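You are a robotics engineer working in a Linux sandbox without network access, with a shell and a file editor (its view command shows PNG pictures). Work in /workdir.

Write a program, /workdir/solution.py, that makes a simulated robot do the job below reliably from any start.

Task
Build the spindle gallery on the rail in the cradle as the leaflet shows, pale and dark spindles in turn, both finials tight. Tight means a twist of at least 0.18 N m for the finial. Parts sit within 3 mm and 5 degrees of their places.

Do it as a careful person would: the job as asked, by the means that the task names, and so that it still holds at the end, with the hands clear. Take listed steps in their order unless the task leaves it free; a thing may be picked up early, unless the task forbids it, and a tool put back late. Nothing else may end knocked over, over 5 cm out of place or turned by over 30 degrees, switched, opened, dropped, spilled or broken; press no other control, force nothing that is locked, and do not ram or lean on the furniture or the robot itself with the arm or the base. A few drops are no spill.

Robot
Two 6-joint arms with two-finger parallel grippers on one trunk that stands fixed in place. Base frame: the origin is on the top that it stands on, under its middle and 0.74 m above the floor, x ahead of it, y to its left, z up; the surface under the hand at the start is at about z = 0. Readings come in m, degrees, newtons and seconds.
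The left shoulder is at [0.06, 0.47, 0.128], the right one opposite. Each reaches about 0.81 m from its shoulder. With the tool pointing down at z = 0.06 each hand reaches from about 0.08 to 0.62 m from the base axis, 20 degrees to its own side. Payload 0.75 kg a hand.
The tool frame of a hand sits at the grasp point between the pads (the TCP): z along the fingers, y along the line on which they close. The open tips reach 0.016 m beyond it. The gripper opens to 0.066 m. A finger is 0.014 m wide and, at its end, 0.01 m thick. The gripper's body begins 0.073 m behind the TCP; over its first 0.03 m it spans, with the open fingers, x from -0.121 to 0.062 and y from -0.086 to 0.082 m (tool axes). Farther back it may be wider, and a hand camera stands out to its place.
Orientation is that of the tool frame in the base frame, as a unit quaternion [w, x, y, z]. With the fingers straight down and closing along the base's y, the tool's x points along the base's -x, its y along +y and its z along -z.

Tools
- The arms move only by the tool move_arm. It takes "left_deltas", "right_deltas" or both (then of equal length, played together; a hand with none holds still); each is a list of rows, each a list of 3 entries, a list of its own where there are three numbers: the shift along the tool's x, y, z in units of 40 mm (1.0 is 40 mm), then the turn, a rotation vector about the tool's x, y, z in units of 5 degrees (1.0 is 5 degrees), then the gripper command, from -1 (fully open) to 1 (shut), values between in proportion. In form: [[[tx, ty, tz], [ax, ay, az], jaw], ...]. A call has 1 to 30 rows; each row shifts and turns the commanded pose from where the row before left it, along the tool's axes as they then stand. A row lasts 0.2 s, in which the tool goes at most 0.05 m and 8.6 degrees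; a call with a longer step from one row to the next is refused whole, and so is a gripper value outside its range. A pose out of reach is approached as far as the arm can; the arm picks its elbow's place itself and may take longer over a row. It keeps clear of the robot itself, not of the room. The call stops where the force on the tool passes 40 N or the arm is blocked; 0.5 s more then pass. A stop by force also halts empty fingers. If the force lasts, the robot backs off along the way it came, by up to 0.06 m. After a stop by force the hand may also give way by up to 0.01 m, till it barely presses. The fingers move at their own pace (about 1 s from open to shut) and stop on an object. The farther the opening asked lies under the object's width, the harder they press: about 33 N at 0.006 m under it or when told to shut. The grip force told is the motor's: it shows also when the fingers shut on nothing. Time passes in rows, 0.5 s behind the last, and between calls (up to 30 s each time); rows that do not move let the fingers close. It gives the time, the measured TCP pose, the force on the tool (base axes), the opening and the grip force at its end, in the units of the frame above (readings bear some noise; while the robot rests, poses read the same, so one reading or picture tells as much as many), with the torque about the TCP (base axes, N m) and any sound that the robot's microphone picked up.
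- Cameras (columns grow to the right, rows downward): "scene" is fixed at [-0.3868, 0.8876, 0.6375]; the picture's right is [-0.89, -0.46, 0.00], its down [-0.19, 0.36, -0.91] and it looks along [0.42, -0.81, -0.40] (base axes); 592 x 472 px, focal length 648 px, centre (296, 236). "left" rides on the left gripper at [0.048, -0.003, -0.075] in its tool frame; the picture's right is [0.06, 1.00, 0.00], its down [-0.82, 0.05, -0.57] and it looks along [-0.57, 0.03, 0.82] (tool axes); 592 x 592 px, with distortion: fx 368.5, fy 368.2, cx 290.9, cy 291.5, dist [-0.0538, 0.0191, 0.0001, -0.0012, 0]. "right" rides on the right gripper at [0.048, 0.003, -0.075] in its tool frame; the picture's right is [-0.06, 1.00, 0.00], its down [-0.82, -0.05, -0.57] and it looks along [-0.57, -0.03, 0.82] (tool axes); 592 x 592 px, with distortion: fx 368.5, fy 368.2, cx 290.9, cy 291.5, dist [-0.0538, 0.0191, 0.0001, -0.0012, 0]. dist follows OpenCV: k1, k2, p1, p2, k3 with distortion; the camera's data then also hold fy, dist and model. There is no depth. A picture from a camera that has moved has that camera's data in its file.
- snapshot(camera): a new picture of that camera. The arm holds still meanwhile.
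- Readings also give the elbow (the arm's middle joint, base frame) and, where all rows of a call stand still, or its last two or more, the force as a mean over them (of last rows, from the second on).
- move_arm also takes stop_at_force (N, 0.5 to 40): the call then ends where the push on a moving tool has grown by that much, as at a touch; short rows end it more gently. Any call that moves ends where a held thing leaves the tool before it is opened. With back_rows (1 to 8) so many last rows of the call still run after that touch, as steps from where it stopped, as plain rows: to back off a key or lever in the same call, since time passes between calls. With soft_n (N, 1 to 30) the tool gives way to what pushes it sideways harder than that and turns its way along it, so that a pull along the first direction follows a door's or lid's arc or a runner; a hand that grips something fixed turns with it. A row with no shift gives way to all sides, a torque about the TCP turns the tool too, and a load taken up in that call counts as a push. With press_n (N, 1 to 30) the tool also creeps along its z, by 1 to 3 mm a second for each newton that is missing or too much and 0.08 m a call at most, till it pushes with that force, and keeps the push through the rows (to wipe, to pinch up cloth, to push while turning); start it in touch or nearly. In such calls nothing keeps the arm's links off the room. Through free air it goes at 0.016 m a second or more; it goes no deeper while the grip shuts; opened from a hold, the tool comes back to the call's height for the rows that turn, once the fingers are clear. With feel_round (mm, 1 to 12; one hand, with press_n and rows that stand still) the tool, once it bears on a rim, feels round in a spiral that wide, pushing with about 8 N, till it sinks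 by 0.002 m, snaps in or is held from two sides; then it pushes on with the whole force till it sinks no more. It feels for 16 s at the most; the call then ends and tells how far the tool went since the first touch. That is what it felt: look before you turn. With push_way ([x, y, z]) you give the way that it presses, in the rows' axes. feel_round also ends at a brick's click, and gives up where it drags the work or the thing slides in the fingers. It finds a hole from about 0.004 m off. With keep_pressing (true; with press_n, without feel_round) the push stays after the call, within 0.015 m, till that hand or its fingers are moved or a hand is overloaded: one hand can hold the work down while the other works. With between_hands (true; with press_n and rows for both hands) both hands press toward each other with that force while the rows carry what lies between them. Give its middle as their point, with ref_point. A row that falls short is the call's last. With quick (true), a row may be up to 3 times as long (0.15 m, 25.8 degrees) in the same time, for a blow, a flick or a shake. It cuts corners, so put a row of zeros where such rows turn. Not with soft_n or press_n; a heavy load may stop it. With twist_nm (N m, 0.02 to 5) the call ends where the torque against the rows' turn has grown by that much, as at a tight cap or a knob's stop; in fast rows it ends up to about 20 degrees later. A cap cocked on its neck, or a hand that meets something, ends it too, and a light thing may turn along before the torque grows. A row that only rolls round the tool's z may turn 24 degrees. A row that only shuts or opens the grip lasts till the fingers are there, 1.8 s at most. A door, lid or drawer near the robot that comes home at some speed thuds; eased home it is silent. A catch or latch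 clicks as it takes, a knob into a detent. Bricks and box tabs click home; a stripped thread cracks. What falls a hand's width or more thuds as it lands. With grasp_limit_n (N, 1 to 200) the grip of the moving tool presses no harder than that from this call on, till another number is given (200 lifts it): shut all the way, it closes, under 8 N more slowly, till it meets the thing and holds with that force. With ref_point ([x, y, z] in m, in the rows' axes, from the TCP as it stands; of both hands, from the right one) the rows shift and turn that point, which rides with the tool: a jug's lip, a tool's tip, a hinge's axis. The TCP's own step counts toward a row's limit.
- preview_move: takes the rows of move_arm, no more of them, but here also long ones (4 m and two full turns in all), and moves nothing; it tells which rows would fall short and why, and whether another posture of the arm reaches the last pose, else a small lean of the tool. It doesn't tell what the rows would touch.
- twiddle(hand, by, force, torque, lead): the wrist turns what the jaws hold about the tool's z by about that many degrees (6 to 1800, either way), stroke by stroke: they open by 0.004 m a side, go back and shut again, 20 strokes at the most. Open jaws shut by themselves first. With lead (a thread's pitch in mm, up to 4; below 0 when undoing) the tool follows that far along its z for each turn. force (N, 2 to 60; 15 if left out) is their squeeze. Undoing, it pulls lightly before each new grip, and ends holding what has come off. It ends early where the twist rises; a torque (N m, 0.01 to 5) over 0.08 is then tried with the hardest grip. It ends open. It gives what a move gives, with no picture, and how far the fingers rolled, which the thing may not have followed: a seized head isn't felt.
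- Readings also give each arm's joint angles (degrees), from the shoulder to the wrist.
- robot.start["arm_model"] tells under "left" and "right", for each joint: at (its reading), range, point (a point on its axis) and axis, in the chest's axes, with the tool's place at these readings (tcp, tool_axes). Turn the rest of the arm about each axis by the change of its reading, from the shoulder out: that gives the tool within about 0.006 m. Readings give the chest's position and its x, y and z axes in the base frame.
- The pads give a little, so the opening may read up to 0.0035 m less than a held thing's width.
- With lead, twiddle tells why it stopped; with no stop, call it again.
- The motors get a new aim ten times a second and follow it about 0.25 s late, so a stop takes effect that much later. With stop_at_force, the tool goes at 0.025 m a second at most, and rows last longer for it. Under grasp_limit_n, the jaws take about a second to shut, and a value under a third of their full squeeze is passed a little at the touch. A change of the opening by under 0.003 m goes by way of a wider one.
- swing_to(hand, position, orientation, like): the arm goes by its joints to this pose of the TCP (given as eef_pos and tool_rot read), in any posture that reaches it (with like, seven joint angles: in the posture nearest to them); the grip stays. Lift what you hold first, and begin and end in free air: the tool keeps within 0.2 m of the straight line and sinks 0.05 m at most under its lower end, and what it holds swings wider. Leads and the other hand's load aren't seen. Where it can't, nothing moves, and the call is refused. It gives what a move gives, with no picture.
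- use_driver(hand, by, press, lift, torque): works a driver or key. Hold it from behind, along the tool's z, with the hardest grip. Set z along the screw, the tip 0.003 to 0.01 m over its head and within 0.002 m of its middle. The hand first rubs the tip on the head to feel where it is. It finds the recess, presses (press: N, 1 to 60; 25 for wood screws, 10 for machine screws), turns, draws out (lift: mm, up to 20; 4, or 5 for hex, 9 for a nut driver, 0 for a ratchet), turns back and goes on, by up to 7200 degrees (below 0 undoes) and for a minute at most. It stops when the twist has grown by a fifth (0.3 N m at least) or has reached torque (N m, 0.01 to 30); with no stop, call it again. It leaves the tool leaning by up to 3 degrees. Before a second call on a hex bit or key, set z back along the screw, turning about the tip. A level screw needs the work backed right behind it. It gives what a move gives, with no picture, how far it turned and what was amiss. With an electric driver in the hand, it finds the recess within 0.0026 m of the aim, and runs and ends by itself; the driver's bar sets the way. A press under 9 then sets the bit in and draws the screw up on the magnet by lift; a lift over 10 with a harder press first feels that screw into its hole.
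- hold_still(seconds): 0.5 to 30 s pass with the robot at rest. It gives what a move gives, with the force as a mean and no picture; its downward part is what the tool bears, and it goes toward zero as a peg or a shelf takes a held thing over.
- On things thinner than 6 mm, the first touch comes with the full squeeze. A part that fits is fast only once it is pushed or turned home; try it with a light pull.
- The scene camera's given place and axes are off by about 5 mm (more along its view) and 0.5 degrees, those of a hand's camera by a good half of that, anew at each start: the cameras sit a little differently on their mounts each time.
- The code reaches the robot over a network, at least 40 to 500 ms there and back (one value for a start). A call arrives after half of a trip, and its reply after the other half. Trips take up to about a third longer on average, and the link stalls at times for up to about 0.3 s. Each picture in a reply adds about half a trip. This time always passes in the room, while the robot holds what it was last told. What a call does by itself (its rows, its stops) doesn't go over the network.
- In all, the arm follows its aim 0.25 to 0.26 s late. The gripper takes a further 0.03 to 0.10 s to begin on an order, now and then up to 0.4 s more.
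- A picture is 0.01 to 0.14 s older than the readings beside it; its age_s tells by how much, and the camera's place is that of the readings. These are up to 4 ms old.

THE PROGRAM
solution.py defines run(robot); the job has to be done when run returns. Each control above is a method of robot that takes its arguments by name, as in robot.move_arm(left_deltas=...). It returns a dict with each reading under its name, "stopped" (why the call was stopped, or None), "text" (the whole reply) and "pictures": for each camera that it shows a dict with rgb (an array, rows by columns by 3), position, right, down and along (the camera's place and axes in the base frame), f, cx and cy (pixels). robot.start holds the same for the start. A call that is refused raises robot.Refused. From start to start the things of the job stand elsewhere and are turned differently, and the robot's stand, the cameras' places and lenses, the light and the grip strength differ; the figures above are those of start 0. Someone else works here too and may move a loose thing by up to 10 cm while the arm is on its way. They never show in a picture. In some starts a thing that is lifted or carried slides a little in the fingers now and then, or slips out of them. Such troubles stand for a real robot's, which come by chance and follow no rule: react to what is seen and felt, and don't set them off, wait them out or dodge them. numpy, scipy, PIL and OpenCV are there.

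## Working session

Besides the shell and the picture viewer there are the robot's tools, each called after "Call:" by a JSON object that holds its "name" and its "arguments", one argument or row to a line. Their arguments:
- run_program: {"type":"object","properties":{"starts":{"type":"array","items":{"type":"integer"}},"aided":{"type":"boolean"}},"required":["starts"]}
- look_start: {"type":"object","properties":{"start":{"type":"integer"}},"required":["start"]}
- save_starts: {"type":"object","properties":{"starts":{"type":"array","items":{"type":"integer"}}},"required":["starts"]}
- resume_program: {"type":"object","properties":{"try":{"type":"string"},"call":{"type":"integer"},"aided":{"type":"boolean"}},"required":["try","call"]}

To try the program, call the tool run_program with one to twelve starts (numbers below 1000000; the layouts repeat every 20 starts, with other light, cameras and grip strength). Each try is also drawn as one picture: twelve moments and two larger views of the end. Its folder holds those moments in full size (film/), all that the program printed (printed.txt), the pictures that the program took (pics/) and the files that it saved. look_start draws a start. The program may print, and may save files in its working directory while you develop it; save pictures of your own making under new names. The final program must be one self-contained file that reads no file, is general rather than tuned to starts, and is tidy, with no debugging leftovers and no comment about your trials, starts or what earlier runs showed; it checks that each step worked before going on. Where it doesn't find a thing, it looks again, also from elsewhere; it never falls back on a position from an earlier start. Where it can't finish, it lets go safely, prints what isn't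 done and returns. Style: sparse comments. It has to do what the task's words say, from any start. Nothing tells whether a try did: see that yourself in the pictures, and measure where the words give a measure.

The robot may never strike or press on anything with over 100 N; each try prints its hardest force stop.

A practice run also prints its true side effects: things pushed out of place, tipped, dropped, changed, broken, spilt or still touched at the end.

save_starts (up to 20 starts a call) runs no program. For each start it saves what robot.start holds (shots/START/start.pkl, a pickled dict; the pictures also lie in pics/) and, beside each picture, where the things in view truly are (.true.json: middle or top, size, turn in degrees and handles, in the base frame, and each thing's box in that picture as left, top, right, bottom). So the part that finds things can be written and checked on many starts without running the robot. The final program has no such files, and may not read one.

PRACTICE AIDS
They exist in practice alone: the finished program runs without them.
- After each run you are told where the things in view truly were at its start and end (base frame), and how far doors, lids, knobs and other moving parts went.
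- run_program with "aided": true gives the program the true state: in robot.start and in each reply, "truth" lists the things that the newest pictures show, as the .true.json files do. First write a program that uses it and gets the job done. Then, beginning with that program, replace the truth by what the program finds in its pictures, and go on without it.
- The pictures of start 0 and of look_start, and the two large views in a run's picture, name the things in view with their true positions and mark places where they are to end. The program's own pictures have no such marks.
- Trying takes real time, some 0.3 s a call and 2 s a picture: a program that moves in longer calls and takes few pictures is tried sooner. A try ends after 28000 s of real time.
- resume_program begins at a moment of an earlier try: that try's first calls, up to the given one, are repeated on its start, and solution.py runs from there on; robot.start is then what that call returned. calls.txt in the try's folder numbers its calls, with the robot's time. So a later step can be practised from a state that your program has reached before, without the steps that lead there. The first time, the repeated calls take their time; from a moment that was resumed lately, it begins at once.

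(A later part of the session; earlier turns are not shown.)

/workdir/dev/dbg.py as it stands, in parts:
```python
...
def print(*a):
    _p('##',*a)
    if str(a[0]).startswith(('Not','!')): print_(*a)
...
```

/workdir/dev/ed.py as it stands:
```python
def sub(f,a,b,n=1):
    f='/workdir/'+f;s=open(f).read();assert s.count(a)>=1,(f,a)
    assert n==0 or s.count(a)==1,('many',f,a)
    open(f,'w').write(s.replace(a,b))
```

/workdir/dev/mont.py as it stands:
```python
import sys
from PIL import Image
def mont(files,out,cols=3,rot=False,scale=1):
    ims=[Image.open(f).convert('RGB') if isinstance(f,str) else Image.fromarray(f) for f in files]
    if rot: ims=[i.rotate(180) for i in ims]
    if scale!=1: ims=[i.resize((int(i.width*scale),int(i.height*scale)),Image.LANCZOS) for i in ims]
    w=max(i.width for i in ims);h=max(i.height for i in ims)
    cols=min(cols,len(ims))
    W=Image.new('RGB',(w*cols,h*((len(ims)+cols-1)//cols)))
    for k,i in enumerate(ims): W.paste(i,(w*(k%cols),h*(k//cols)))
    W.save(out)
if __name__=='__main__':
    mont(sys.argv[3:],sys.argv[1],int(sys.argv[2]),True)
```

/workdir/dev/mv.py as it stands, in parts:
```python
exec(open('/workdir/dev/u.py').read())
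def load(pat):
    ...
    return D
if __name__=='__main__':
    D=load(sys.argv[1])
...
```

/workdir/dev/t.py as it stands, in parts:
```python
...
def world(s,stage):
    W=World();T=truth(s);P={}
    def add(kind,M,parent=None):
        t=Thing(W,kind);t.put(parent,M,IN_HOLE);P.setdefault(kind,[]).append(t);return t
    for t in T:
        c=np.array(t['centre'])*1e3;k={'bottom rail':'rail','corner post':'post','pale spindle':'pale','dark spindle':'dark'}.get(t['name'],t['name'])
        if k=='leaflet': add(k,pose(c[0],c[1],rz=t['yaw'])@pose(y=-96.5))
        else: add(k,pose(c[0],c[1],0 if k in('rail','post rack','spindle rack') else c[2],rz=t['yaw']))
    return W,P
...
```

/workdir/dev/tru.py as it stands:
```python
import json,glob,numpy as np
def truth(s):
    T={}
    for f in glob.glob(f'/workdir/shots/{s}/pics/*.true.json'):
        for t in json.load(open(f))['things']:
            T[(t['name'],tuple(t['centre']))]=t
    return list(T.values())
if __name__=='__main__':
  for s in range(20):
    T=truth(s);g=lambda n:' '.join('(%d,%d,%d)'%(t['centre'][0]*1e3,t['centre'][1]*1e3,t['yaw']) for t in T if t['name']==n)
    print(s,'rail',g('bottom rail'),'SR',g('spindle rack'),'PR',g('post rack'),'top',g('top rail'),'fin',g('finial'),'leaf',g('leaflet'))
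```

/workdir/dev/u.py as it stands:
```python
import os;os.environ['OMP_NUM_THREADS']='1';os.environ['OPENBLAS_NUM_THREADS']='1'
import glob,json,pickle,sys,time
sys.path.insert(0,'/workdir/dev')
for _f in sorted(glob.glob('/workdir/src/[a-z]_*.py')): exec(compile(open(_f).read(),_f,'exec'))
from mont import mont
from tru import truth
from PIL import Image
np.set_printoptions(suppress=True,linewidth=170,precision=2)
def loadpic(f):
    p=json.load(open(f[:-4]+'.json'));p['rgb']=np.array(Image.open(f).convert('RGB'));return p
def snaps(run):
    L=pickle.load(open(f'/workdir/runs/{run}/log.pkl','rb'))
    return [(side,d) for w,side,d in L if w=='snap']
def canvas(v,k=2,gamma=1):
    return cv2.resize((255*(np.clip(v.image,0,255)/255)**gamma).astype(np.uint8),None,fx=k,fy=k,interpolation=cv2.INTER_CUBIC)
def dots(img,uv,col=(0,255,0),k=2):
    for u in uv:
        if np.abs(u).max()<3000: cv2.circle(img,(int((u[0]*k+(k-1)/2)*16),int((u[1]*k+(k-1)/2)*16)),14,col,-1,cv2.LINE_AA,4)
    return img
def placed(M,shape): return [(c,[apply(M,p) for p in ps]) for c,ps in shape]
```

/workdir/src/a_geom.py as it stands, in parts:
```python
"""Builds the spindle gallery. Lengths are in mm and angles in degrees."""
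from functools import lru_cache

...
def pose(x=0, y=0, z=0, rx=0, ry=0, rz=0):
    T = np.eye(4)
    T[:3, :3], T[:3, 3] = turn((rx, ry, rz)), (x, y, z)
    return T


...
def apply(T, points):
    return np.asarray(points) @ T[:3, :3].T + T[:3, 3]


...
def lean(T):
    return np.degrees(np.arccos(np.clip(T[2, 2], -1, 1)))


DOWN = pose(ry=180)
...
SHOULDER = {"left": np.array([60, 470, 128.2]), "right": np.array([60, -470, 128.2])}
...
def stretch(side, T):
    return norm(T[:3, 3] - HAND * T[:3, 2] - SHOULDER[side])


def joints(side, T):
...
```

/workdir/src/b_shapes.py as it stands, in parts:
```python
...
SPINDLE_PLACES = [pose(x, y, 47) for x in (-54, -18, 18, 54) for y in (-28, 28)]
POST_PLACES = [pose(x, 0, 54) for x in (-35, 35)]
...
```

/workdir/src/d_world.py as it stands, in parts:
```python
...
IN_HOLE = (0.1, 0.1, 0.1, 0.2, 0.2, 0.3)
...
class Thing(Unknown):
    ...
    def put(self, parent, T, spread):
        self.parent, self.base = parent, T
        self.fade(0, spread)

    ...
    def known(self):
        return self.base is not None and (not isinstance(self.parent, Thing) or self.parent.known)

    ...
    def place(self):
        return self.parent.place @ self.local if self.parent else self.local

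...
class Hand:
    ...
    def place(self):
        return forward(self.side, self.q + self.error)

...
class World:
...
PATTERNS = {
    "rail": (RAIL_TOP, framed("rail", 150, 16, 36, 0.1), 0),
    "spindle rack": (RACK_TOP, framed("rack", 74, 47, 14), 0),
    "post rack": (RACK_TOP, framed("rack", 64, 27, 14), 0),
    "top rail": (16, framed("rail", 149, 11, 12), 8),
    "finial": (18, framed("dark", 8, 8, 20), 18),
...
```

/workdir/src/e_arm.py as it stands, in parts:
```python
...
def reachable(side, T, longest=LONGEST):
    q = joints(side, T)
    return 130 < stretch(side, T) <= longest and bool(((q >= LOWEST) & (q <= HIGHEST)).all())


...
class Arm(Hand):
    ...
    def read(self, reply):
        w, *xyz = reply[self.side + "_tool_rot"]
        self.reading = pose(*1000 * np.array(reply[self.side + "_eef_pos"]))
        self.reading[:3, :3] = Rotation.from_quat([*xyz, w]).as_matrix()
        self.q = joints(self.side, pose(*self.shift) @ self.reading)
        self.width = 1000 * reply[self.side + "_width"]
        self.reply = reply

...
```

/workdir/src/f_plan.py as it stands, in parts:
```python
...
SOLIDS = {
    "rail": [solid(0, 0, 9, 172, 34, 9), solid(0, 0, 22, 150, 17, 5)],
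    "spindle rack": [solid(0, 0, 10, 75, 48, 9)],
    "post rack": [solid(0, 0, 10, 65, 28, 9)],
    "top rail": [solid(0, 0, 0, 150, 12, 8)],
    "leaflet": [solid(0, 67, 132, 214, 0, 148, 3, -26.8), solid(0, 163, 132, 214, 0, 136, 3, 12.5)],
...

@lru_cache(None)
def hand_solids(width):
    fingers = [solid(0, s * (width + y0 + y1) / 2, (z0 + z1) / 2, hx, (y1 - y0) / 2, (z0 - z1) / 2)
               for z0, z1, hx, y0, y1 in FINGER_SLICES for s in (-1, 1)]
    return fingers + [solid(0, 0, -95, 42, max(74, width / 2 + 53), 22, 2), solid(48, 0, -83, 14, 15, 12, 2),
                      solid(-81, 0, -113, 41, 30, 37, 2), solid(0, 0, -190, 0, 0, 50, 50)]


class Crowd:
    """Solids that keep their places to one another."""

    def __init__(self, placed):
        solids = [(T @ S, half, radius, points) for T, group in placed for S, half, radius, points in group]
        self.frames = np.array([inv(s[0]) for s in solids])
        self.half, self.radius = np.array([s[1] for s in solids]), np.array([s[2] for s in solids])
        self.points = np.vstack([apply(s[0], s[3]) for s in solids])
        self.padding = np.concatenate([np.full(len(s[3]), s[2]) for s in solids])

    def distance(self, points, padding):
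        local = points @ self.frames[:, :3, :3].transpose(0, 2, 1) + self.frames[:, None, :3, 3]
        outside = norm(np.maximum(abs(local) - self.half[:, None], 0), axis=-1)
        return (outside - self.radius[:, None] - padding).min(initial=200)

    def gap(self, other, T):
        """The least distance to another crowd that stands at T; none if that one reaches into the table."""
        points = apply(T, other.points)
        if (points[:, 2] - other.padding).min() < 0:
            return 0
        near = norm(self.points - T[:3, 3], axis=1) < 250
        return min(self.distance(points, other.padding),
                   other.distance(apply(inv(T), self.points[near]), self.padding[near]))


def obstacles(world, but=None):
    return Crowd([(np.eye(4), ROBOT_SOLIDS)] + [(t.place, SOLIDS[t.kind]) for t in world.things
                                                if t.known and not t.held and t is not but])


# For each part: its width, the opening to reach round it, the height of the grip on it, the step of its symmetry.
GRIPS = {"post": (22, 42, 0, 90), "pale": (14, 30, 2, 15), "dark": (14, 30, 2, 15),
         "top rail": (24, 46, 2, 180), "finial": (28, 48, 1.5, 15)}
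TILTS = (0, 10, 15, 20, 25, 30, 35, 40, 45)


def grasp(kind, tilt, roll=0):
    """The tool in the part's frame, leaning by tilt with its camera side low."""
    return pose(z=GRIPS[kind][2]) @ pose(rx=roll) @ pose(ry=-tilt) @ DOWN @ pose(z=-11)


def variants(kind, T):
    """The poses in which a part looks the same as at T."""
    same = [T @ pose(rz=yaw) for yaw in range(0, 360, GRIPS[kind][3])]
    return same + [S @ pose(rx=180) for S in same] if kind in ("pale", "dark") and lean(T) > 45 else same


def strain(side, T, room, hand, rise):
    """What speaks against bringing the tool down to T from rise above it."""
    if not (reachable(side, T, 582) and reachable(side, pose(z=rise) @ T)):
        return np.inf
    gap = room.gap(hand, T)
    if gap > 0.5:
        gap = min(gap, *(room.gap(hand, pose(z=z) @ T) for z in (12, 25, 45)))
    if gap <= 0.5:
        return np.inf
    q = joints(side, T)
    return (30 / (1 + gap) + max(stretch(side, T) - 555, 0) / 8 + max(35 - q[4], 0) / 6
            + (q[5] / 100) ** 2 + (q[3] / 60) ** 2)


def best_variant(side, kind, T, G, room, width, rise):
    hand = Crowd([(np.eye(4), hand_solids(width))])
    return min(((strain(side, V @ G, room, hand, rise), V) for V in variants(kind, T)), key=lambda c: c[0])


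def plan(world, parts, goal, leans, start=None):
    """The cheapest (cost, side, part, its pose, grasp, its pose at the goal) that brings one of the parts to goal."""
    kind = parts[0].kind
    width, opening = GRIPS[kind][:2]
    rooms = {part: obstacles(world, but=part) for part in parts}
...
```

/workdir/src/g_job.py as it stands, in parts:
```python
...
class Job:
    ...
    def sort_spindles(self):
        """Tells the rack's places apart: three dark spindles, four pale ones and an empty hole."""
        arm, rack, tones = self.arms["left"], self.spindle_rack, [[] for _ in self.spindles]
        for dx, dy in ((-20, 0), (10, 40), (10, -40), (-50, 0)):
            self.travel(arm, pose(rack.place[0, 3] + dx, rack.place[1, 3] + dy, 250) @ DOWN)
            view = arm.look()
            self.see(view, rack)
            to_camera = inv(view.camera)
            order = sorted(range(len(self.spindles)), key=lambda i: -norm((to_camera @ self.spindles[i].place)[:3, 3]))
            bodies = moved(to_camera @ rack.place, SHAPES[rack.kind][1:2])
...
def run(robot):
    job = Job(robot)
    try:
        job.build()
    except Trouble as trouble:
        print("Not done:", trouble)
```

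```bash
cd /workdir; grep -h -o "the commanded pose now lies.*" runs/012_start1/dbg.txt | sort | uniq -c | cut -c1-300 | head -3; python - <<'E'
exec(open('dev/ed.py').read())
s=open('src/f_plan.py').read()
s=s[:s.index('# For each part: its width')]+'''# For each part: its width, the opening to reach round it, the height of the grip on it, the step of its symmetry.
GRIPS = {"post": (22, 42, 0, 90), "pale": (14, 30, 2, 15), "dark": (14, 30, 2, 15),
         "top rail": (24, 42, 2, 180), "finial": (28, 48, 1.5, 15)}


def grasp(kind, tilt=0, roll=0, shift=0, depth=11):
    """The tool in the part's frame, leaning by tilt with its camera side low."""
    return pose(shift, 0, GRIPS[kind][2], rx=roll) @ pose(ry=-tilt) @ DOWN @ pose(z=-depth)


def grasps(part):
    """(cost, grasp at the pick, grasp once the jaws have squared the part), the cheapest first."""
    kind = part.kind
    if kind == "top rail":
        options = [(abs(tilt) / 5 + abs(roll) / 2 + abs(shift) / 10, grasp(kind, tilt, roll, shift), grasp(kind, tilt, 0, shift))
                   for tilt in (0, 10, 20, 30) for roll in (0, -5, 5, -10, 10) for shift in (0, -20, 20, -40, 40)]
    elif lean(part.place) > 45:
        depth = {"post": 11, "finial": 11}.get(kind, 14.5)
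        options = [(tilt / 10, *[grasp(kind, tilt, depth=depth)] * 2) for tilt in (50, 55, 60, 65, 70, 80, 90)]
    else:
        options = [(tilt / 5 if tilt >= 0 else 4 - tilt / 3, *[grasp(kind, tilt)] * 2)
                   for tilt in (0, 10, 15, 20, 25, 30, 35, 40, 45, 50, -10, -20)]
    return sorted(options, key=lambda option: option[0])


def variants(kind, T):
    """The poses in which a part looks the same as at T."""
    same = [T @ pose(rz=yaw) for yaw in range(0, 360, GRIPS[kind][3])]
    return same + [S @ pose(rx=180) for S in same] if kind in ("pale", "dark") and lean(T) > 45 else same


SIGHT_LINE = np.linspace((48, 0, -75), (0, 0, 11), 30)[:25]


def strain(side, T, room, width, longest):
    """What speaks against bringing the tool down to T."""
    if not (reachable(side, T, longest) and reachable(side, pose(z=35) @ T)):
        return np.inf
    gap = room.gap(hand_crowd(width), T)
    if gap > 0.5:
        gap = min(gap, *(room.gap(hand_crowd(width), pose(z=z) @ T) for z in (12, 25, 45)))
    if gap <= 0.5:
        return np.inf
    q, blind = joints(side, T), room.distance(apply(T, SIGHT_LINE), 0) < 4
    return (30 / (1 + gap) + max(stretch(side, T) - 545, 0) / 8 + max(35 - q[4], 0) / 6
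            + (q[5] / 100) ** 2 + (q[3] / 60) ** 2 + 3 * blind)


def best_variant(side, kind, T, G, room, width, longest=582):
    return min(((strain(side, V @ G, room, width, longest), V) for V in variants(kind, T)), key=lambda c: c[0])


class Planner:
    """Chooses arm, grasp and turn for taking a part to a berth: a holder (or None for the table) and a pose in it."""

    def __init__(self, world):
        self.world, self.rooms, self.picks = world, {}, {}

    def room(self, part):
        if part not in self.rooms:
            self.rooms[part] = obstacles(self.world, but=part)
        return self.rooms[part]

    def take(self, side, part, G, start=None):
        key = side, part, G.tobytes(), None if start is None else start.tobytes()
        if key not in self.picks:
            T = part.place if start is None else start
            self.picks[key] = best_variant(side, part.kind, T, G, self.room(part), GRIPS[part.kind][1])
        return self.picks[key]

    def leave(self, side, part, G, berth):
        holder, T = berth
        screwed = part.kind == "finial" and holder is not None
        if screwed and lean(G) < 175:
            return np.inf, T
        cost, end = best_variant(side, part.kind, holder.place @ T if holder else T, G, self.room(part),
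                                 GRIPS[part.kind][0] + 8, 570 if screwed else 582)
        return cost, inv(holder.place) @ end if holder else end

    def route(self, parts, berth, start=None):
        """The cheapest (cost, side, part, its pose, grasp) for bringing one of the parts to the berth, or None."""
        best = (np.inf,)
        for part in parts:
            for cost, G, held in grasps(part.kind, part.place if start is None else start):
                for side in SHOULDER if cost < best[0] else ():
                    here, begin = self.take(side, part, G, start)
                    total = cost + here + self.leave(side, part, held, berth)[0] if cost + here < best[0] else np.inf
                    if total < best[0]:
                        best = total, side, part, begin, G
        return best if best[0] < np.inf else None

    def stopovers(self, part, goal, racks):
        """Berths from which the part can be taken on to the goal, the likeliest first."""
        if part.kind in racks:
            rack, places = racks[part.kind]
            taken = [t.place[:3, 3] for t in self.world.things if t.parent is rack]
            berths = [(rack, T) for T in places if all(norm((rack.place @ T)[:3, 3] - at) > 10 for at in taken)]
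        else:
            solids = Crowd([(np.eye(4), SOLIDS[part.kind])])
            spots = [pose(x, y, PATTERNS[part.kind][2], rz=90) for x in range(100, 460, 20) for y in range(-200, 201, 25)]
            costs = [400 / (1 + min(self.room(part).gap(solids, pose(z=1) @ T), 70))
                     + max(stretch(side, T @ DOWN) for side in SHOULDER) / 15 for T in spots]
            berths = [(None, spots[i]) for i in np.argsort(costs)[:30]]
        for holder, T in berths:
            if self.route([part], goal, holder.place @ T if holder else T):
                yield holder, T
'''
s=s.replace('''def grasps(part):
    """(cost, grasp at the pick, grasp once the jaws have squared the part), the cheapest first."""
    kind = part.kind
''','''def grasps(kind, T):
    """For a part at T: (cost, grasp at the pick, grasp once the jaws have squared the part), the cheapest first."""
''').replace('elif lean(part.place) > 45','elif lean(T) > 45')
s=s.replace('''@lru_cache(None)
def hand_solids''','''def hand_solids''').replace('''def obstacles(''','''@lru_cache(None)
def hand_crowd(width):
    return Crowd([(np.eye(4), hand_solids(width))])


def obstacles(''')
open('src/f_plan.py','w').write(s)
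E
cat > dev/pl.py <<'E'
exec(open('dev/u.py').read())
def world(s):
    W=World();T=truth(s);P={}
    def add(kind,M,parent=None):
        t=Thing(W,kind);t.put(parent,M,IN_HOLE);P.setdefault(kind,[]).append(t);return t
    for t in T:
        c=np.array(t['centre'])*1e3;k={'bottom rail':'rail','corner post':'post','pale spindle':'pale','dark spindle':'dark'}.get(t['name'],t['name'])
        if k=='leaflet': add(k,pose(c[0],c[1],rz=t['yaw'])@pose(y=-96.5))
        elif k in SOLIDS: add(k,pose(c[0],c[1],0 if k in('rail','post rack','spindle rack') else c[2],rz=t['yaw']))
    for k,r in (('pale','spindle rack'),('dark','spindle rack'),('post','post rack')):
        for t in P.get(k,[]):
            if r in P: t.put(P[r][0],inv(P[r][0].place)@t.place,IN_HOLE)
    return W,P
if __name__=='__main__':
  for s in map(int,sys.argv[1:]):
    W,P=world(s);rail=P['rail'][0];t0=time.time();out=[]
    racks={k:(P[r][0],pl) for k,r,pl in (('pale','spindle rack',SPINDLE_PLACES),('dark','spindle rack',SPINDLE_PLACES),('post','post rack',POST_PLACES)) if r in P}
    seq=[('post',x,62) for x in(-128,128)]+[('pale',x,55) for x in(90,30,-30,-90)]+[('dark',x,55) for x in(60,0,-60)]+[('top rail',0,91)]+[('finial',x,117) for x in(-128,128)]
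    for k,x,z in seq:
        parts=[t for t in P.get(k,[]) if t.parent is not rail]
        if not parts: out.append('-');continue
        pl=Planner(W);goal=(rail,pose(x,0,z));f=pl.route(parts,goal);tag=''
        if not f:
            for part in parts:
                for b in pl.stopovers(part,goal,racks):
                    f=pl.route([part],b)
                    if f: tag='*via%s'%(b[1][:2,3].round(),);break
                if f: break
        if f: out.append('%s%s%d/%.0f%s'%(k[:2],f[1][0].upper(),round(180-lean(f[4])),f[0],tag));f[2].put(rail,pose(x,0,z),IN_HOLE)
        else: out.append(k[:2]+'NONE');parts[0].put(rail,pose(x,0,z),IN_HOLE)
    print(s,' '.join(out),round(time.time()-t0),flush=True)
E
(python dev/pl.py 0 1 2 3 4 5 6 7 8 9 > /tmp/p1.txt 2>&1 & python dev/pl.py 10 11 12 13 14 15 16 17 18 19 > /tmp/p2.txt 2>&1; wait); cat /tmp/p1.txt /tmp/p2.txt
```

```text
      3 the commanded pose now lies on the row's li
      1 the commanded pose now lies on the row's line, as far along as the tool got ["right joints allow a turn about the tool's z of: [200.0, -140.0]"]
Still running in the background as job /tmp/bash_jobs.1000/bfe7feea5841 (pid 3063).
```

```bash
cat /tmp/p1.txt /tmp/p2.txt; kill -- -$(cat /tmp/bash_jobs.1000/bfe7feea5841/pid); cd /workdir; cat > /tmp/pr.py <<'E'
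import sys;sys.argv=['x','0']
import cProfile,pstats
cProfile.run("exec(open('dev/pl.py').read())",'/tmp/prof')
pstats.Stats('/tmp/prof').sort_stats('cumtime').print_stats(14)
E
timeout 400 python /tmp/pr.py | cut -c1-150 | tail -25
```

```text
0 poR0/4 poR0/3 paL40/15 paL20/9 paL0/7 paL0/5 daR15/14 daL15/11 daL0/4 toR5/7 fiR40/35*via[140. 175.] fiR0/3 51
1 poR0/4 poR0/2 paL40/15 paL20/9 paL10/5 paL0/5 daL25/17 daL15/11 daL0/4 toR5/8 fiNONE fiR0/6 129
2 poR15/7 poR0/2 paR40/15 paL35/12 paL20/8 paL0/7 daR30/23 daL25/16 daL15/11 toR0/5 fiR15/20*via[240. 125.] fiR0/2 52
3 poR10/5 poR0/2 paL40/16 paL25/10 paL10/8 paL0/5 daL30/22 daL20/13 daL0/6 toR5/12 fiL10/11*via[280. 200.] fiR0/2 50
4 poR25/8 - paL30/11 paL15/6 paL0/3 paL0/5 daL25/14 daL0/8 daL0/4 toR0/4 fiL25/22*via[300. 200.] fiR0/2 36
5 poR15/7 poR0/2 paL40/19 paL30/13 paL15/10 paL0/7 daNONE daL25/15 daL15/11 toR0/5 fiL45/35*via[360. 150.] fiR0/3 91
6 poR15/6 poR0/2 paL20/12 paL0/6 paL0/3 paL0/8 daL15/11 daL0/4 daL0/4 toR0/4 fiNONE fiR0/2 127
10 poR15/7 poR0/2 paL40/18 paL30/12 paL20/10 paL0/7 daR30/29 daL25/16 daL15/11 toL30/13 fiL15/14*via[420. 150.] fiR0/3 54
11 poR0/2 poR0/2 paR25/12 paL20/7 paL0/5 paL0/5 daL25/15 daL15/11 daL0/5 toR0/4 fiR0/5 fiR0/4 34
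12 poR0/4 poR0/2 paL35/15 paL25/9 paL10/6 paL0/5 daL25/17 daL15/11 daL0/4 toR0/4 fiR20/12*via[180. 150.] - 74
13 poR20/8 poR0/2 paL30/11 paL15/6 paL0/3 paL0/5 daL25/14 daL0/8 daL0/4 toR10/7 fiNONE - 79
14 poR15/6 poR0/4 paL20/9 paL10/5 paL0/3 paL0/5 daL15/11 daL0/6 daL0/6 toL0/4 fiR0/13*via[120.  75.] fiNONE 97
15 poR15/7 poR0/2 paL25/11 paL10/6 paL0/3 paL0/4 daL20/12 daL0/5 daL0/4 toR0/5 fiR0/6*via[340. -25.] fiR0/5 82
16 poR0/5 poR0/5 paL40/14 paL25/9 paL0/7 paL0/5 daR20/17 daL15/11 daL0/4 toR0/4 fiL10/13*via[160. 125.] fiR0/3 44
17 poR35/12 poR0/2 paL20/8 paL0/5 paL0/4 paL0/5 daL10/10 daL0/4 daL0/4 toL10/7 fiL0/5 fiR0/2 35
18 poR20/8 - paL25/11 paL15/6 paL0/3 paL0/5 daL25/14 daL0/8 daL0/4 toR5/7 fiR30/18*via[120. 175.] fiR0/3 32
0 poR0/4 poR0/3 paL40/15 paL20/9 paL0/7 paL0/5 daR15/14 daL15/11 daL0/4 toR5/7 fiR40/35*via[140. 175.] fiR0/3 59
Mon Dec 21 12:51:13 2026    /tmp/prof

         3472403 function calls (3437867 primitive calls) in 60.372 seconds

   Ordered by: cumulative time
   List reduced from 2297 to 14 due to restriction <14>

   ncalls  tottime  percall  cumtime  percall filename:lineno(function)
    402/1    0.013    0.000   60.377   60.377 {built-in method builtins.exec}
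        1    0.000    0.000   60.377   60.377 <string>:1(<module>)
       15    0.004    0.000   58.813    3.921 /workdir/src/f_plan.py:154(route)
      662    0.006    0.000   58.540    0.088 /workdir/src/f_plan.py:123(best_variant)
29053/10660    0.068    0.000   57.598    0.005 {built-in method builtins.min}
    14236    0.107    0.000   57.561    0.004 /workdir/src/f_plan.py:124(<genexpr>)
    13574    0.237    0.000   57.454    0.004 /workdir/src/f_plan.py:109(strain)
      536    0.007    0.000   50.036    0.093 /workdir/src/f_plan.py:138(take)
    14092    2.995    0.000   48.665    0.003 /workdir/src/f_plan.py:56(gap)
    30756   26.013    0.001   42.596    0.001 /workdir/src/f_plan.py:51(distance)
    10440    0.161    0.000   28.411    0.003 /workdir/src/f_plan.py:115(<genexpr>)
   102441   12.992    0.000   12.992    0.000 {method 'reduce' of 'numpy.ufunc' objects}
      199    0.003    0.000    8.678    0.044 /workdir/src/f_plan.py:145(leave)
```

```bash
cd /workdir; python - <<'E'
s=open('src/f_plan.py').read()
a=s.index('class Crowd');b=s.index('@lru_cache(None)\ndef hand_crowd')
s=s[:a]+'''class Crowd:
    """Solids that keep their places to one another."""

    def __init__(self, placed):
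        solids = [(T @ S, half, radius, points) for T, group in placed for S, half, radius, points in group]
        self.frames = np.array([inv(s[0]) for s in solids])
        self.half, self.radius = np.array([s[1] for s in solids]), np.array([s[2] for s in solids], float)
        self.points = np.vstack([apply(s[0], s[3]) for s in solids])
        self.owner = np.concatenate([np.full(len(s[3]), i) for i, s in enumerate(solids)])
        self.starts = np.searchsorted(self.owner, range(len(solids)))
        self.low, self.high = self.bounds(self.points)

    def bounds(self, points):
        return (np.minimum.reduceat(points, self.starts) - self.radius[:, None],
                np.maximum.reduceat(points, self.starts) + self.radius[:, None])

    def distance(self, points, padding=0, among=slice(None)):
        frames = self.frames[among]
        local = points @ frames[:, :3, :3].transpose(0, 2, 1) + frames[:, None, :3, 3]
        outside = np.maximum(abs(local) - self.half[among, None], 0)
        return (np.sqrt(np.einsum("ijk,ijk->ij", outside, outside)) - self.radius[among, None] - padding).min(initial=200)

    def gap(self, other, T, enough=15):
        """The least distance to another crowd that stands at T; none if that one reaches into the table."""
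        points = apply(T, other.points)
        low, high = other.bounds(points)
        if low[:, 2].min() < 0:
            return 0
        near = ((low[:, None] < self.high + enough) & (high[:, None] > self.low - enough)).all(-1)
        mine, theirs = near.any(0), near.any(1)
        a, b = mine[self.owner], theirs[other.owner]
        return min(enough, self.distance(points[b], other.radius[other.owner[b]], mine),
                   other.distance(apply(inv(T), self.points[a]), self.radius[self.owner[a]], theirs))


'''+s[b:]
a=s.index('def strain(')
s=s[:a]+'''def posture_cost(side, T, longest):
    if not (reachable(side, T, longest) and reachable(side, pose(z=35) @ T)):
        return np.inf
    q = joints(side, T)
    return max(stretch(side, T) - 545, 0) / 8 + max(35 - q[4], 0) / 6 + (q[5] / 100) ** 2 + (q[3] / 60) ** 2


def best_variant(side, kind, T, G, room, width, longest=582):
    """The cheapest (cost, variant of T) at which the tool can come down with the grasp G."""
    best = np.inf, T
    for posture, V in sorted(((posture_cost(side, V @ G, longest), V) for V in variants(kind, T)), key=lambda c: c[0]):
        gap, cost = np.inf, posture
        for z in (0, 12, 25, 45):
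            if cost < best[0]:
                gap = min(gap, room.gap(hand_crowd(width), pose(z=z) @ V @ G))
                cost = posture + 30 / (1 + gap) - 30 / 16 if gap > 0.5 else np.inf
        if cost < best[0]:
            cost += 3 * (room.distance(apply(V @ G, SIGHT_LINE)) < 4)
            best = min(best, (cost, V), key=lambda c: c[0])
    return best


Berth = namedtuple("Berth", "holder local")
Route = namedtuple("Route", "cost side part begin grasp berth")


def berth_place(berth):
    return berth.holder.place @ berth.local if berth.holder else berth.local


class Planner:
    """Chooses arm, grasp and turn for taking a part to a berth: a pose in a holder or, without one, on the table."""

    def __init__(self, world):
        self.room = lru_cache(None)(lambda part: obstacles(world, but=part))
        self.known = {}

    def best(self, side, part, T, G, *limits):
        key = side, part, T.tobytes(), G.tobytes(), limits
        if key not in self.known:
            self.known[key] = best_variant(side, part.kind, T, G, self.room(part), *limits)
        return self.known[key]

    def leave(self, side, part, G, berth):
        """The cost of leaving a part, held by G, at a berth, and the berth turned to suit."""
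        screwed = part.kind == "finial" and berth.holder is not None
        if screwed and lean(G) < 174:
            return np.inf, berth
        cost, end = self.best(side, part, berth_place(berth), G, GRIPS[part.kind][0] + 8, 570 if screwed else 582)
        return cost, Berth(berth.holder, inv(berth.holder.place) @ end if berth.holder else end)

    def route(self, part, start, berth, bound):
        best = Route(bound, *[None] * 5)
        for cost, G, held in grasps(part.kind, start):
            for side in SHOULDER if cost < best.cost else ():
                there = cost + self.leave(side, part, held, berth)[0]
                if there < best.cost:
                    here, begin = self.best(side, part, start, G, GRIPS[part.kind][1])
                    best = min(best, Route(here + there, side, part, begin, G, berth), key=lambda r: r.cost)
        return best

    def table_berths(self, part, rest):
        """Clear spots on the table, those that both arms reach best first."""
        solids = Crowd([(rest, SOLIDS[part.kind])])
        spots = [pose(x, y) for x in range(100, 460, 20) for y in range(-240, 241, 30)]
        gaps = [self.room(part).gap(solids, pose(z=2) @ T, 70) for T in spots]
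        costs = [500 / (1 + gap) + max(stretch(side, T @ DOWN) for side in SHOULDER) / 8 for T, gap in zip(spots, gaps)]
        return [Berth(None, spots[i] @ rest) for i in np.argsort(costs)[:15] if gaps[i] > 20]

    def plan(self, parts, goal, stopovers):
        """The best route for one of the parts: to the goal or, where that is hard, to a stopover. May be None."""
        best = Route(np.inf, *[None] * 5)
        for part in parts:
            best = min(best, self.route(part, part.place, goal, best.cost), key=lambda r: r.cost)
        for part in parts:
            for berth in stopovers(part) if best.cost > 18 else ():
                onward = self.route(part, berth_place(berth), goal, best.cost - 8)
                first = self.route(part, part.place, berth, best.cost - 8) if onward.side else onward
                if first.side:
                    best = first._replace(cost=max(first.cost, onward.cost) + 8)
        return best if best.side else None
'''
open('src/f_plan.py','w').write(s)
s=open('src/a_geom.py').read().replace('from functools','from collections import namedtuple\nfrom functools');open('src/a_geom.py','w').write(s)
s=open('dev/pl.py').read()
s=s[:s.index("    seq=[")]+'''    seq=[('post',x,62) for x in(-128,128)]+[('pale',x,55) for x in(90,30,-30,-90)]+[('dark',x,55) for x in(60,0,-60)]+[('top rail',0,91)]+[('finial',x,117) for x in(-128,128)]
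    done=[]
    for i,(k,x,z) in enumerate(seq):
      for rep in range(3):
        parts=[t for t in P.get(k,[]) if t not in done]
        if not parts: out.append('-');break
        pl=Planner(W);goal=Berth(rail,pose(x,0,z))
        def stop(part):
            if k in racks:
                B=[Berth(rail,pose(x,0,z)) for k2,x,z in seq[i+1:] if k2==k]+[Berth(racks[k][0],T) for T in racks[k][1]]
                return [b for b in B if all(norm(berth_place(b)[:3,3]-t.place[:3,3])>10 for t in W.things)]
            return pl.table_berths(part,pose(z=PATTERNS[k][2],rz=90))
        f=pl.plan(parts,goal,stop)
        if not f: out.append(k[:2]+'NONE');parts[0].put(rail,pose(x,0,z),IN_HOLE);done.append(parts[0]);break
        out.append('%s%s%d/%.0f%s'%(k[:2],f.side[0].upper(),round(180-lean(f.grasp)),f.cost,'' if f.berth is goal else '*via%s'%(f.berth.local[:2,3].round(),)));f.part.put(*f.berth,IN_HOLE)
        if f.berth is goal: done.append(f.part);break
    print(s,' '.join(out),round(time.time()-t0),flush=True)
'''
open('dev/pl.py','w').write(s)
E
(timeout 500 python dev/pl.py 0 1 2 3 4 5 6 7 8 9 > /tmp/p1.txt 2>&1 & timeout 500 python dev/pl.py 10 11 12 13 14 15 16 17 18 19 > /tmp/p2.txt 2>&1; wait); cat /tmp/p1.txt /tmp/p2.txt
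```

```text
0 poR0/2 poR0/0 paL40/11 paL25/6 paL10/4 paL0/1 daR15/11 daL15/8 daL0/1 toR5/4 fiNONE fiR0/0 9
1 poR0/2 poR0/0 paL40/11 paL25/6 paL10/2 paL0/1 daL25/14 daL15/8 daL0/1 toR5/4 fiNONE fiR0/2 9
2 poR15/4 poR0/0 paR40/12 paL35/9 paL20/5 paL0/4 daL15/16*via[-60.   0.] daR0/1 daL25/13 daL15/8 toR0/1 fiNONE fiR0/0 9
3 poR10/2 poR0/0 paL40/12 paL25/7 paL10/5 paL0/1 daL0/11*via[-60.   0.] daR0/1 daL20/10 daL0/3 toR5/9 fiNONE fiR0/0 9
4 poR25/6 - paL30/7 paL15/3 paL0/0 paL0/1 daL25/11 daL0/4 daL0/0 toR0/1 fiNONE fiR0/0 4
5 poR15/4 poR0/0 paL40/15 paL25/10 paL15/7 paL0/3 daL15/16*via[-60.   0.] daR0/1 daL25/12 daL15/8 toR0/1 fiNONE fiR0/0 9
6 poR15/3 poR0/0 paL20/8 paL0/3 paL0/0 paL0/4 daL15/8 daL0/0 daL0/0 toR0/1 fiNONE fiR0/0 6
7 poR35/10 poR0/0 paL20/5 paL0/2 paL0/1 paL0/2 daL10/7 daL0/1 daL0/1 toL0/2 fiNONE - 3
8 poR25/6 poR0/0 paL30/8 paL15/4 paL0/1 paL0/1 daL25/11 daL0/4 daL0/0 toR5/4 fiNONE - 4
9 poR35/9 poR0/0 paL20/5 paL0/2 paL0/1 paL0/1 daL10/7 daL0/1 daL0/1 - fiL0/4 fiR0/0 3
10 poR15/4 poR0/0 paL40/15 paL30/9 paL20/6 paL0/4 daL15/16*via[-60.   0.] daR0/1 daL25/12 daL15/8 toL30/9 fiNONE fiR0/0 12
11 poR0/0 poR0/0 paR25/8 paL20/4 paL10/2 paL0/1 daL25/12 daL10/7 daL0/1 toR0/1 fiR0/2 fiR0/0 6
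12 poR0/2 poR0/0 paL35/11 paL25/6 paL10/3 paL0/1 daL25/14 daL15/8 daL0/1 toR0/1 fiNONE - 7
13 poR20/6 poR0/0 paL30/7 paL15/3 paL0/0 paL0/1 daL25/10 daL0/4 daL0/0 toR10/4 fiNONE - 6
14 poR15/3 poR0/1 paL20/6 paL10/2 paL0/0 paL0/1 daL15/8 daL0/2 daL0/2 toL0/2 fiNONE fiNONE 4
15 poR15/4 poR0/0 paL25/7 paL10/3 paL0/0 paL0/1 daL20/9 daL0/2 daL0/0 toR0/1 fiNONE fiR0/0 4
16 poR0/2 poR0/2 paL40/11 paL25/6 paL10/4 paL0/1 daR20/13 daL15/8 daL0/1 toR0/1 fiNONE fiR0/0 6
17 poR35/9 poR0/0 paL20/5 paL0/2 paL0/1 paL0/2 daL10/7 daL0/1 daL0/1 toL10/3 fiL0/1 fiR0/0 3
18 poR20/6 - paL25/8 paL15/3 paL0/1 paL0/1 daL25/10 daL0/4 daL0/0 toR5/4 fiNONE fiR0/0 5
19 poR45/12 poR0/0 paL25/6 paL10/3 paL0/1 paL0/1 daL20/9 daL0/2 daL0/1 toL10/7 fiNONE fiR0/7 5
```

```bash
cd /workdir; cat > /tmp/d.py <<'E'
import sys;sys.argv=['x']
exec(open('dev/pl.py').read())
W,P=world(1);pl=Planner(W);part=P['finial'][0];goal=Berth(P['rail'][0],pose(-128,0,117))
for b in pl.table_berths(part,pose(z=18,rz=90))[:5]:
    print(b.local[:3,3],pl.route(part,b.local,goal,np.inf)[:2],pl.route(part,part.place,b,np.inf)[:2])
print([ (t['name'],t['centre']) for t in truth(14) if t['name'] in('finial','leaflet','bottom rail','post rack')])
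E
python /tmp/d.py; python dev/tru.py | cut -c1-170
```

```text
[('finial', [0.031, -0.331, 0.018]), ('finial', [0.367, -0.249, 0.018]), ('leaflet', [0.456, 0.006, 0.133]), ('bottom rail', [0.19, -0.038, 0.018]), ('post rack', [0.172, -0.333, 0.01])]
0 rail (240,-88,-90) SR (206,175,-65) PR (197,-357,-125) top (324,-176,-102) fin (57,-258,67) (124,-104,-138) leaf (512,-120,-90)
1 rail (240,-88,-90) SR (255,237,-57) PR (263,-363,-94) top (319,-37,-91) fin (351,-261,-21) (380,-339,8) leaf (492,-85,-92)
2 rail (340,-88,-90) SR (261,214,-122) PR (390,-401,-117) top (458,-119,-85) fin (221,-450,32) (168,-274,161) leaf (603,-117,-91)
3 rail (290,-88,-90) SR (341,209,-91) PR (272,-384,-116) top (365,-194,-92) fin (153,-108,-19) (500,-363,175) leaf (523,41,-86)
4 rail (290,-38,-90) SR (259,280,-51) PR (218,-329,-59) top (389,-61,-92) fin (181,-166,109) (428,-401,-25) leaf (539,-35,-94)
5 rail (340,-88,-90) SR (415,175,-67) PR (301,-397,-70) top (435,-240,-101) fin (154,-250,-112) (165,-103,-31) leaf (608,-106,-92)
6 rail (190,-38,-90) SR (80,283,-98) PR (184,-311,-85) top (292,-83,-106) fin (20,-287,35) (284,-465,27) leaf (462,-62,-89)
7 rail (290,12,-90) SR (267,348,-89) PR (232,-247,-124) top (380,59,-93) fin (274,-390,-53) leaf (538,-65,-85)
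8 rail (290,-38,-90) SR (312,247,-88) PR (239,-331,-87) top (375,-46,-86) fin (523,-223,-44) leaf (526,69,-89)
9 rail (290,12,-90) SR (348,272,-93) PR (395,-240,-87) top  fin (191,-207,64) (192,-83,42) leaf (529,64,-86)
10 rail (340,-88,-90) SR (355,201,-85) PR (331,-409,-106) top (444,64,91) fin (242,-81,-104) (173,-188,144) leaf (589,-114,-90)
11 rail (190,-88,-90) SR (72,172,-94) PR (195,-354,-119) top (298,-12,-95) fin (329,-338,-167) (2,-321,-34) leaf (442,-54,-92)
12 rail (240,-88,-90) SR (180,243,-61) PR (206,-392,-97) top (143,-133,-96) fin (329,-442,-61) leaf (437,-30,-84)
13 rail (290,-38,-90) SR (168,231,-78) PR (362,-325,-108) top (380,-9,-90) fin (146,-283,40) leaf (546,-14,-85)
14 rail (190,-38,-90) SR (76,153,-98) PR (172,-333,-93) top (212,306,85) fin (31,-331,98) (367,-249,-62) leaf (456,6,-92)
15 rail (240,-38,-90) SR (116,261,-56) PR (197,-317,-79) top (129,-33,-85) fin (362,-40,172) (4,-304,172) leaf (506,74,-91)
16 rail (240,-88,-90) SR (177,208,-56) PR (191,-410,-91) top (337,-48,-99) fin (121,-109,131) (134,-308,36) leaf (499,-151,-92)
17 rail (290,12,-90) SR (360,335,-89) PR (388,-242,-94) top (400,10,-85) fin (200,-25,28) (136,-260,-79) leaf (549,-65,-87)
18 rail (290,-38,-90) SR (175,254,-86) PR (220,-349,-82) top (398,-43,-87) fin (345,-217,117) (435,-311,54) leaf (543,32,-94)
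19 rail (340,12,-90) SR (425,318,-94) PR (328,-316,-95) top (426,15,-94) fin (215,-114,122) (272,-145,3) leaf (587,0,-86)
```

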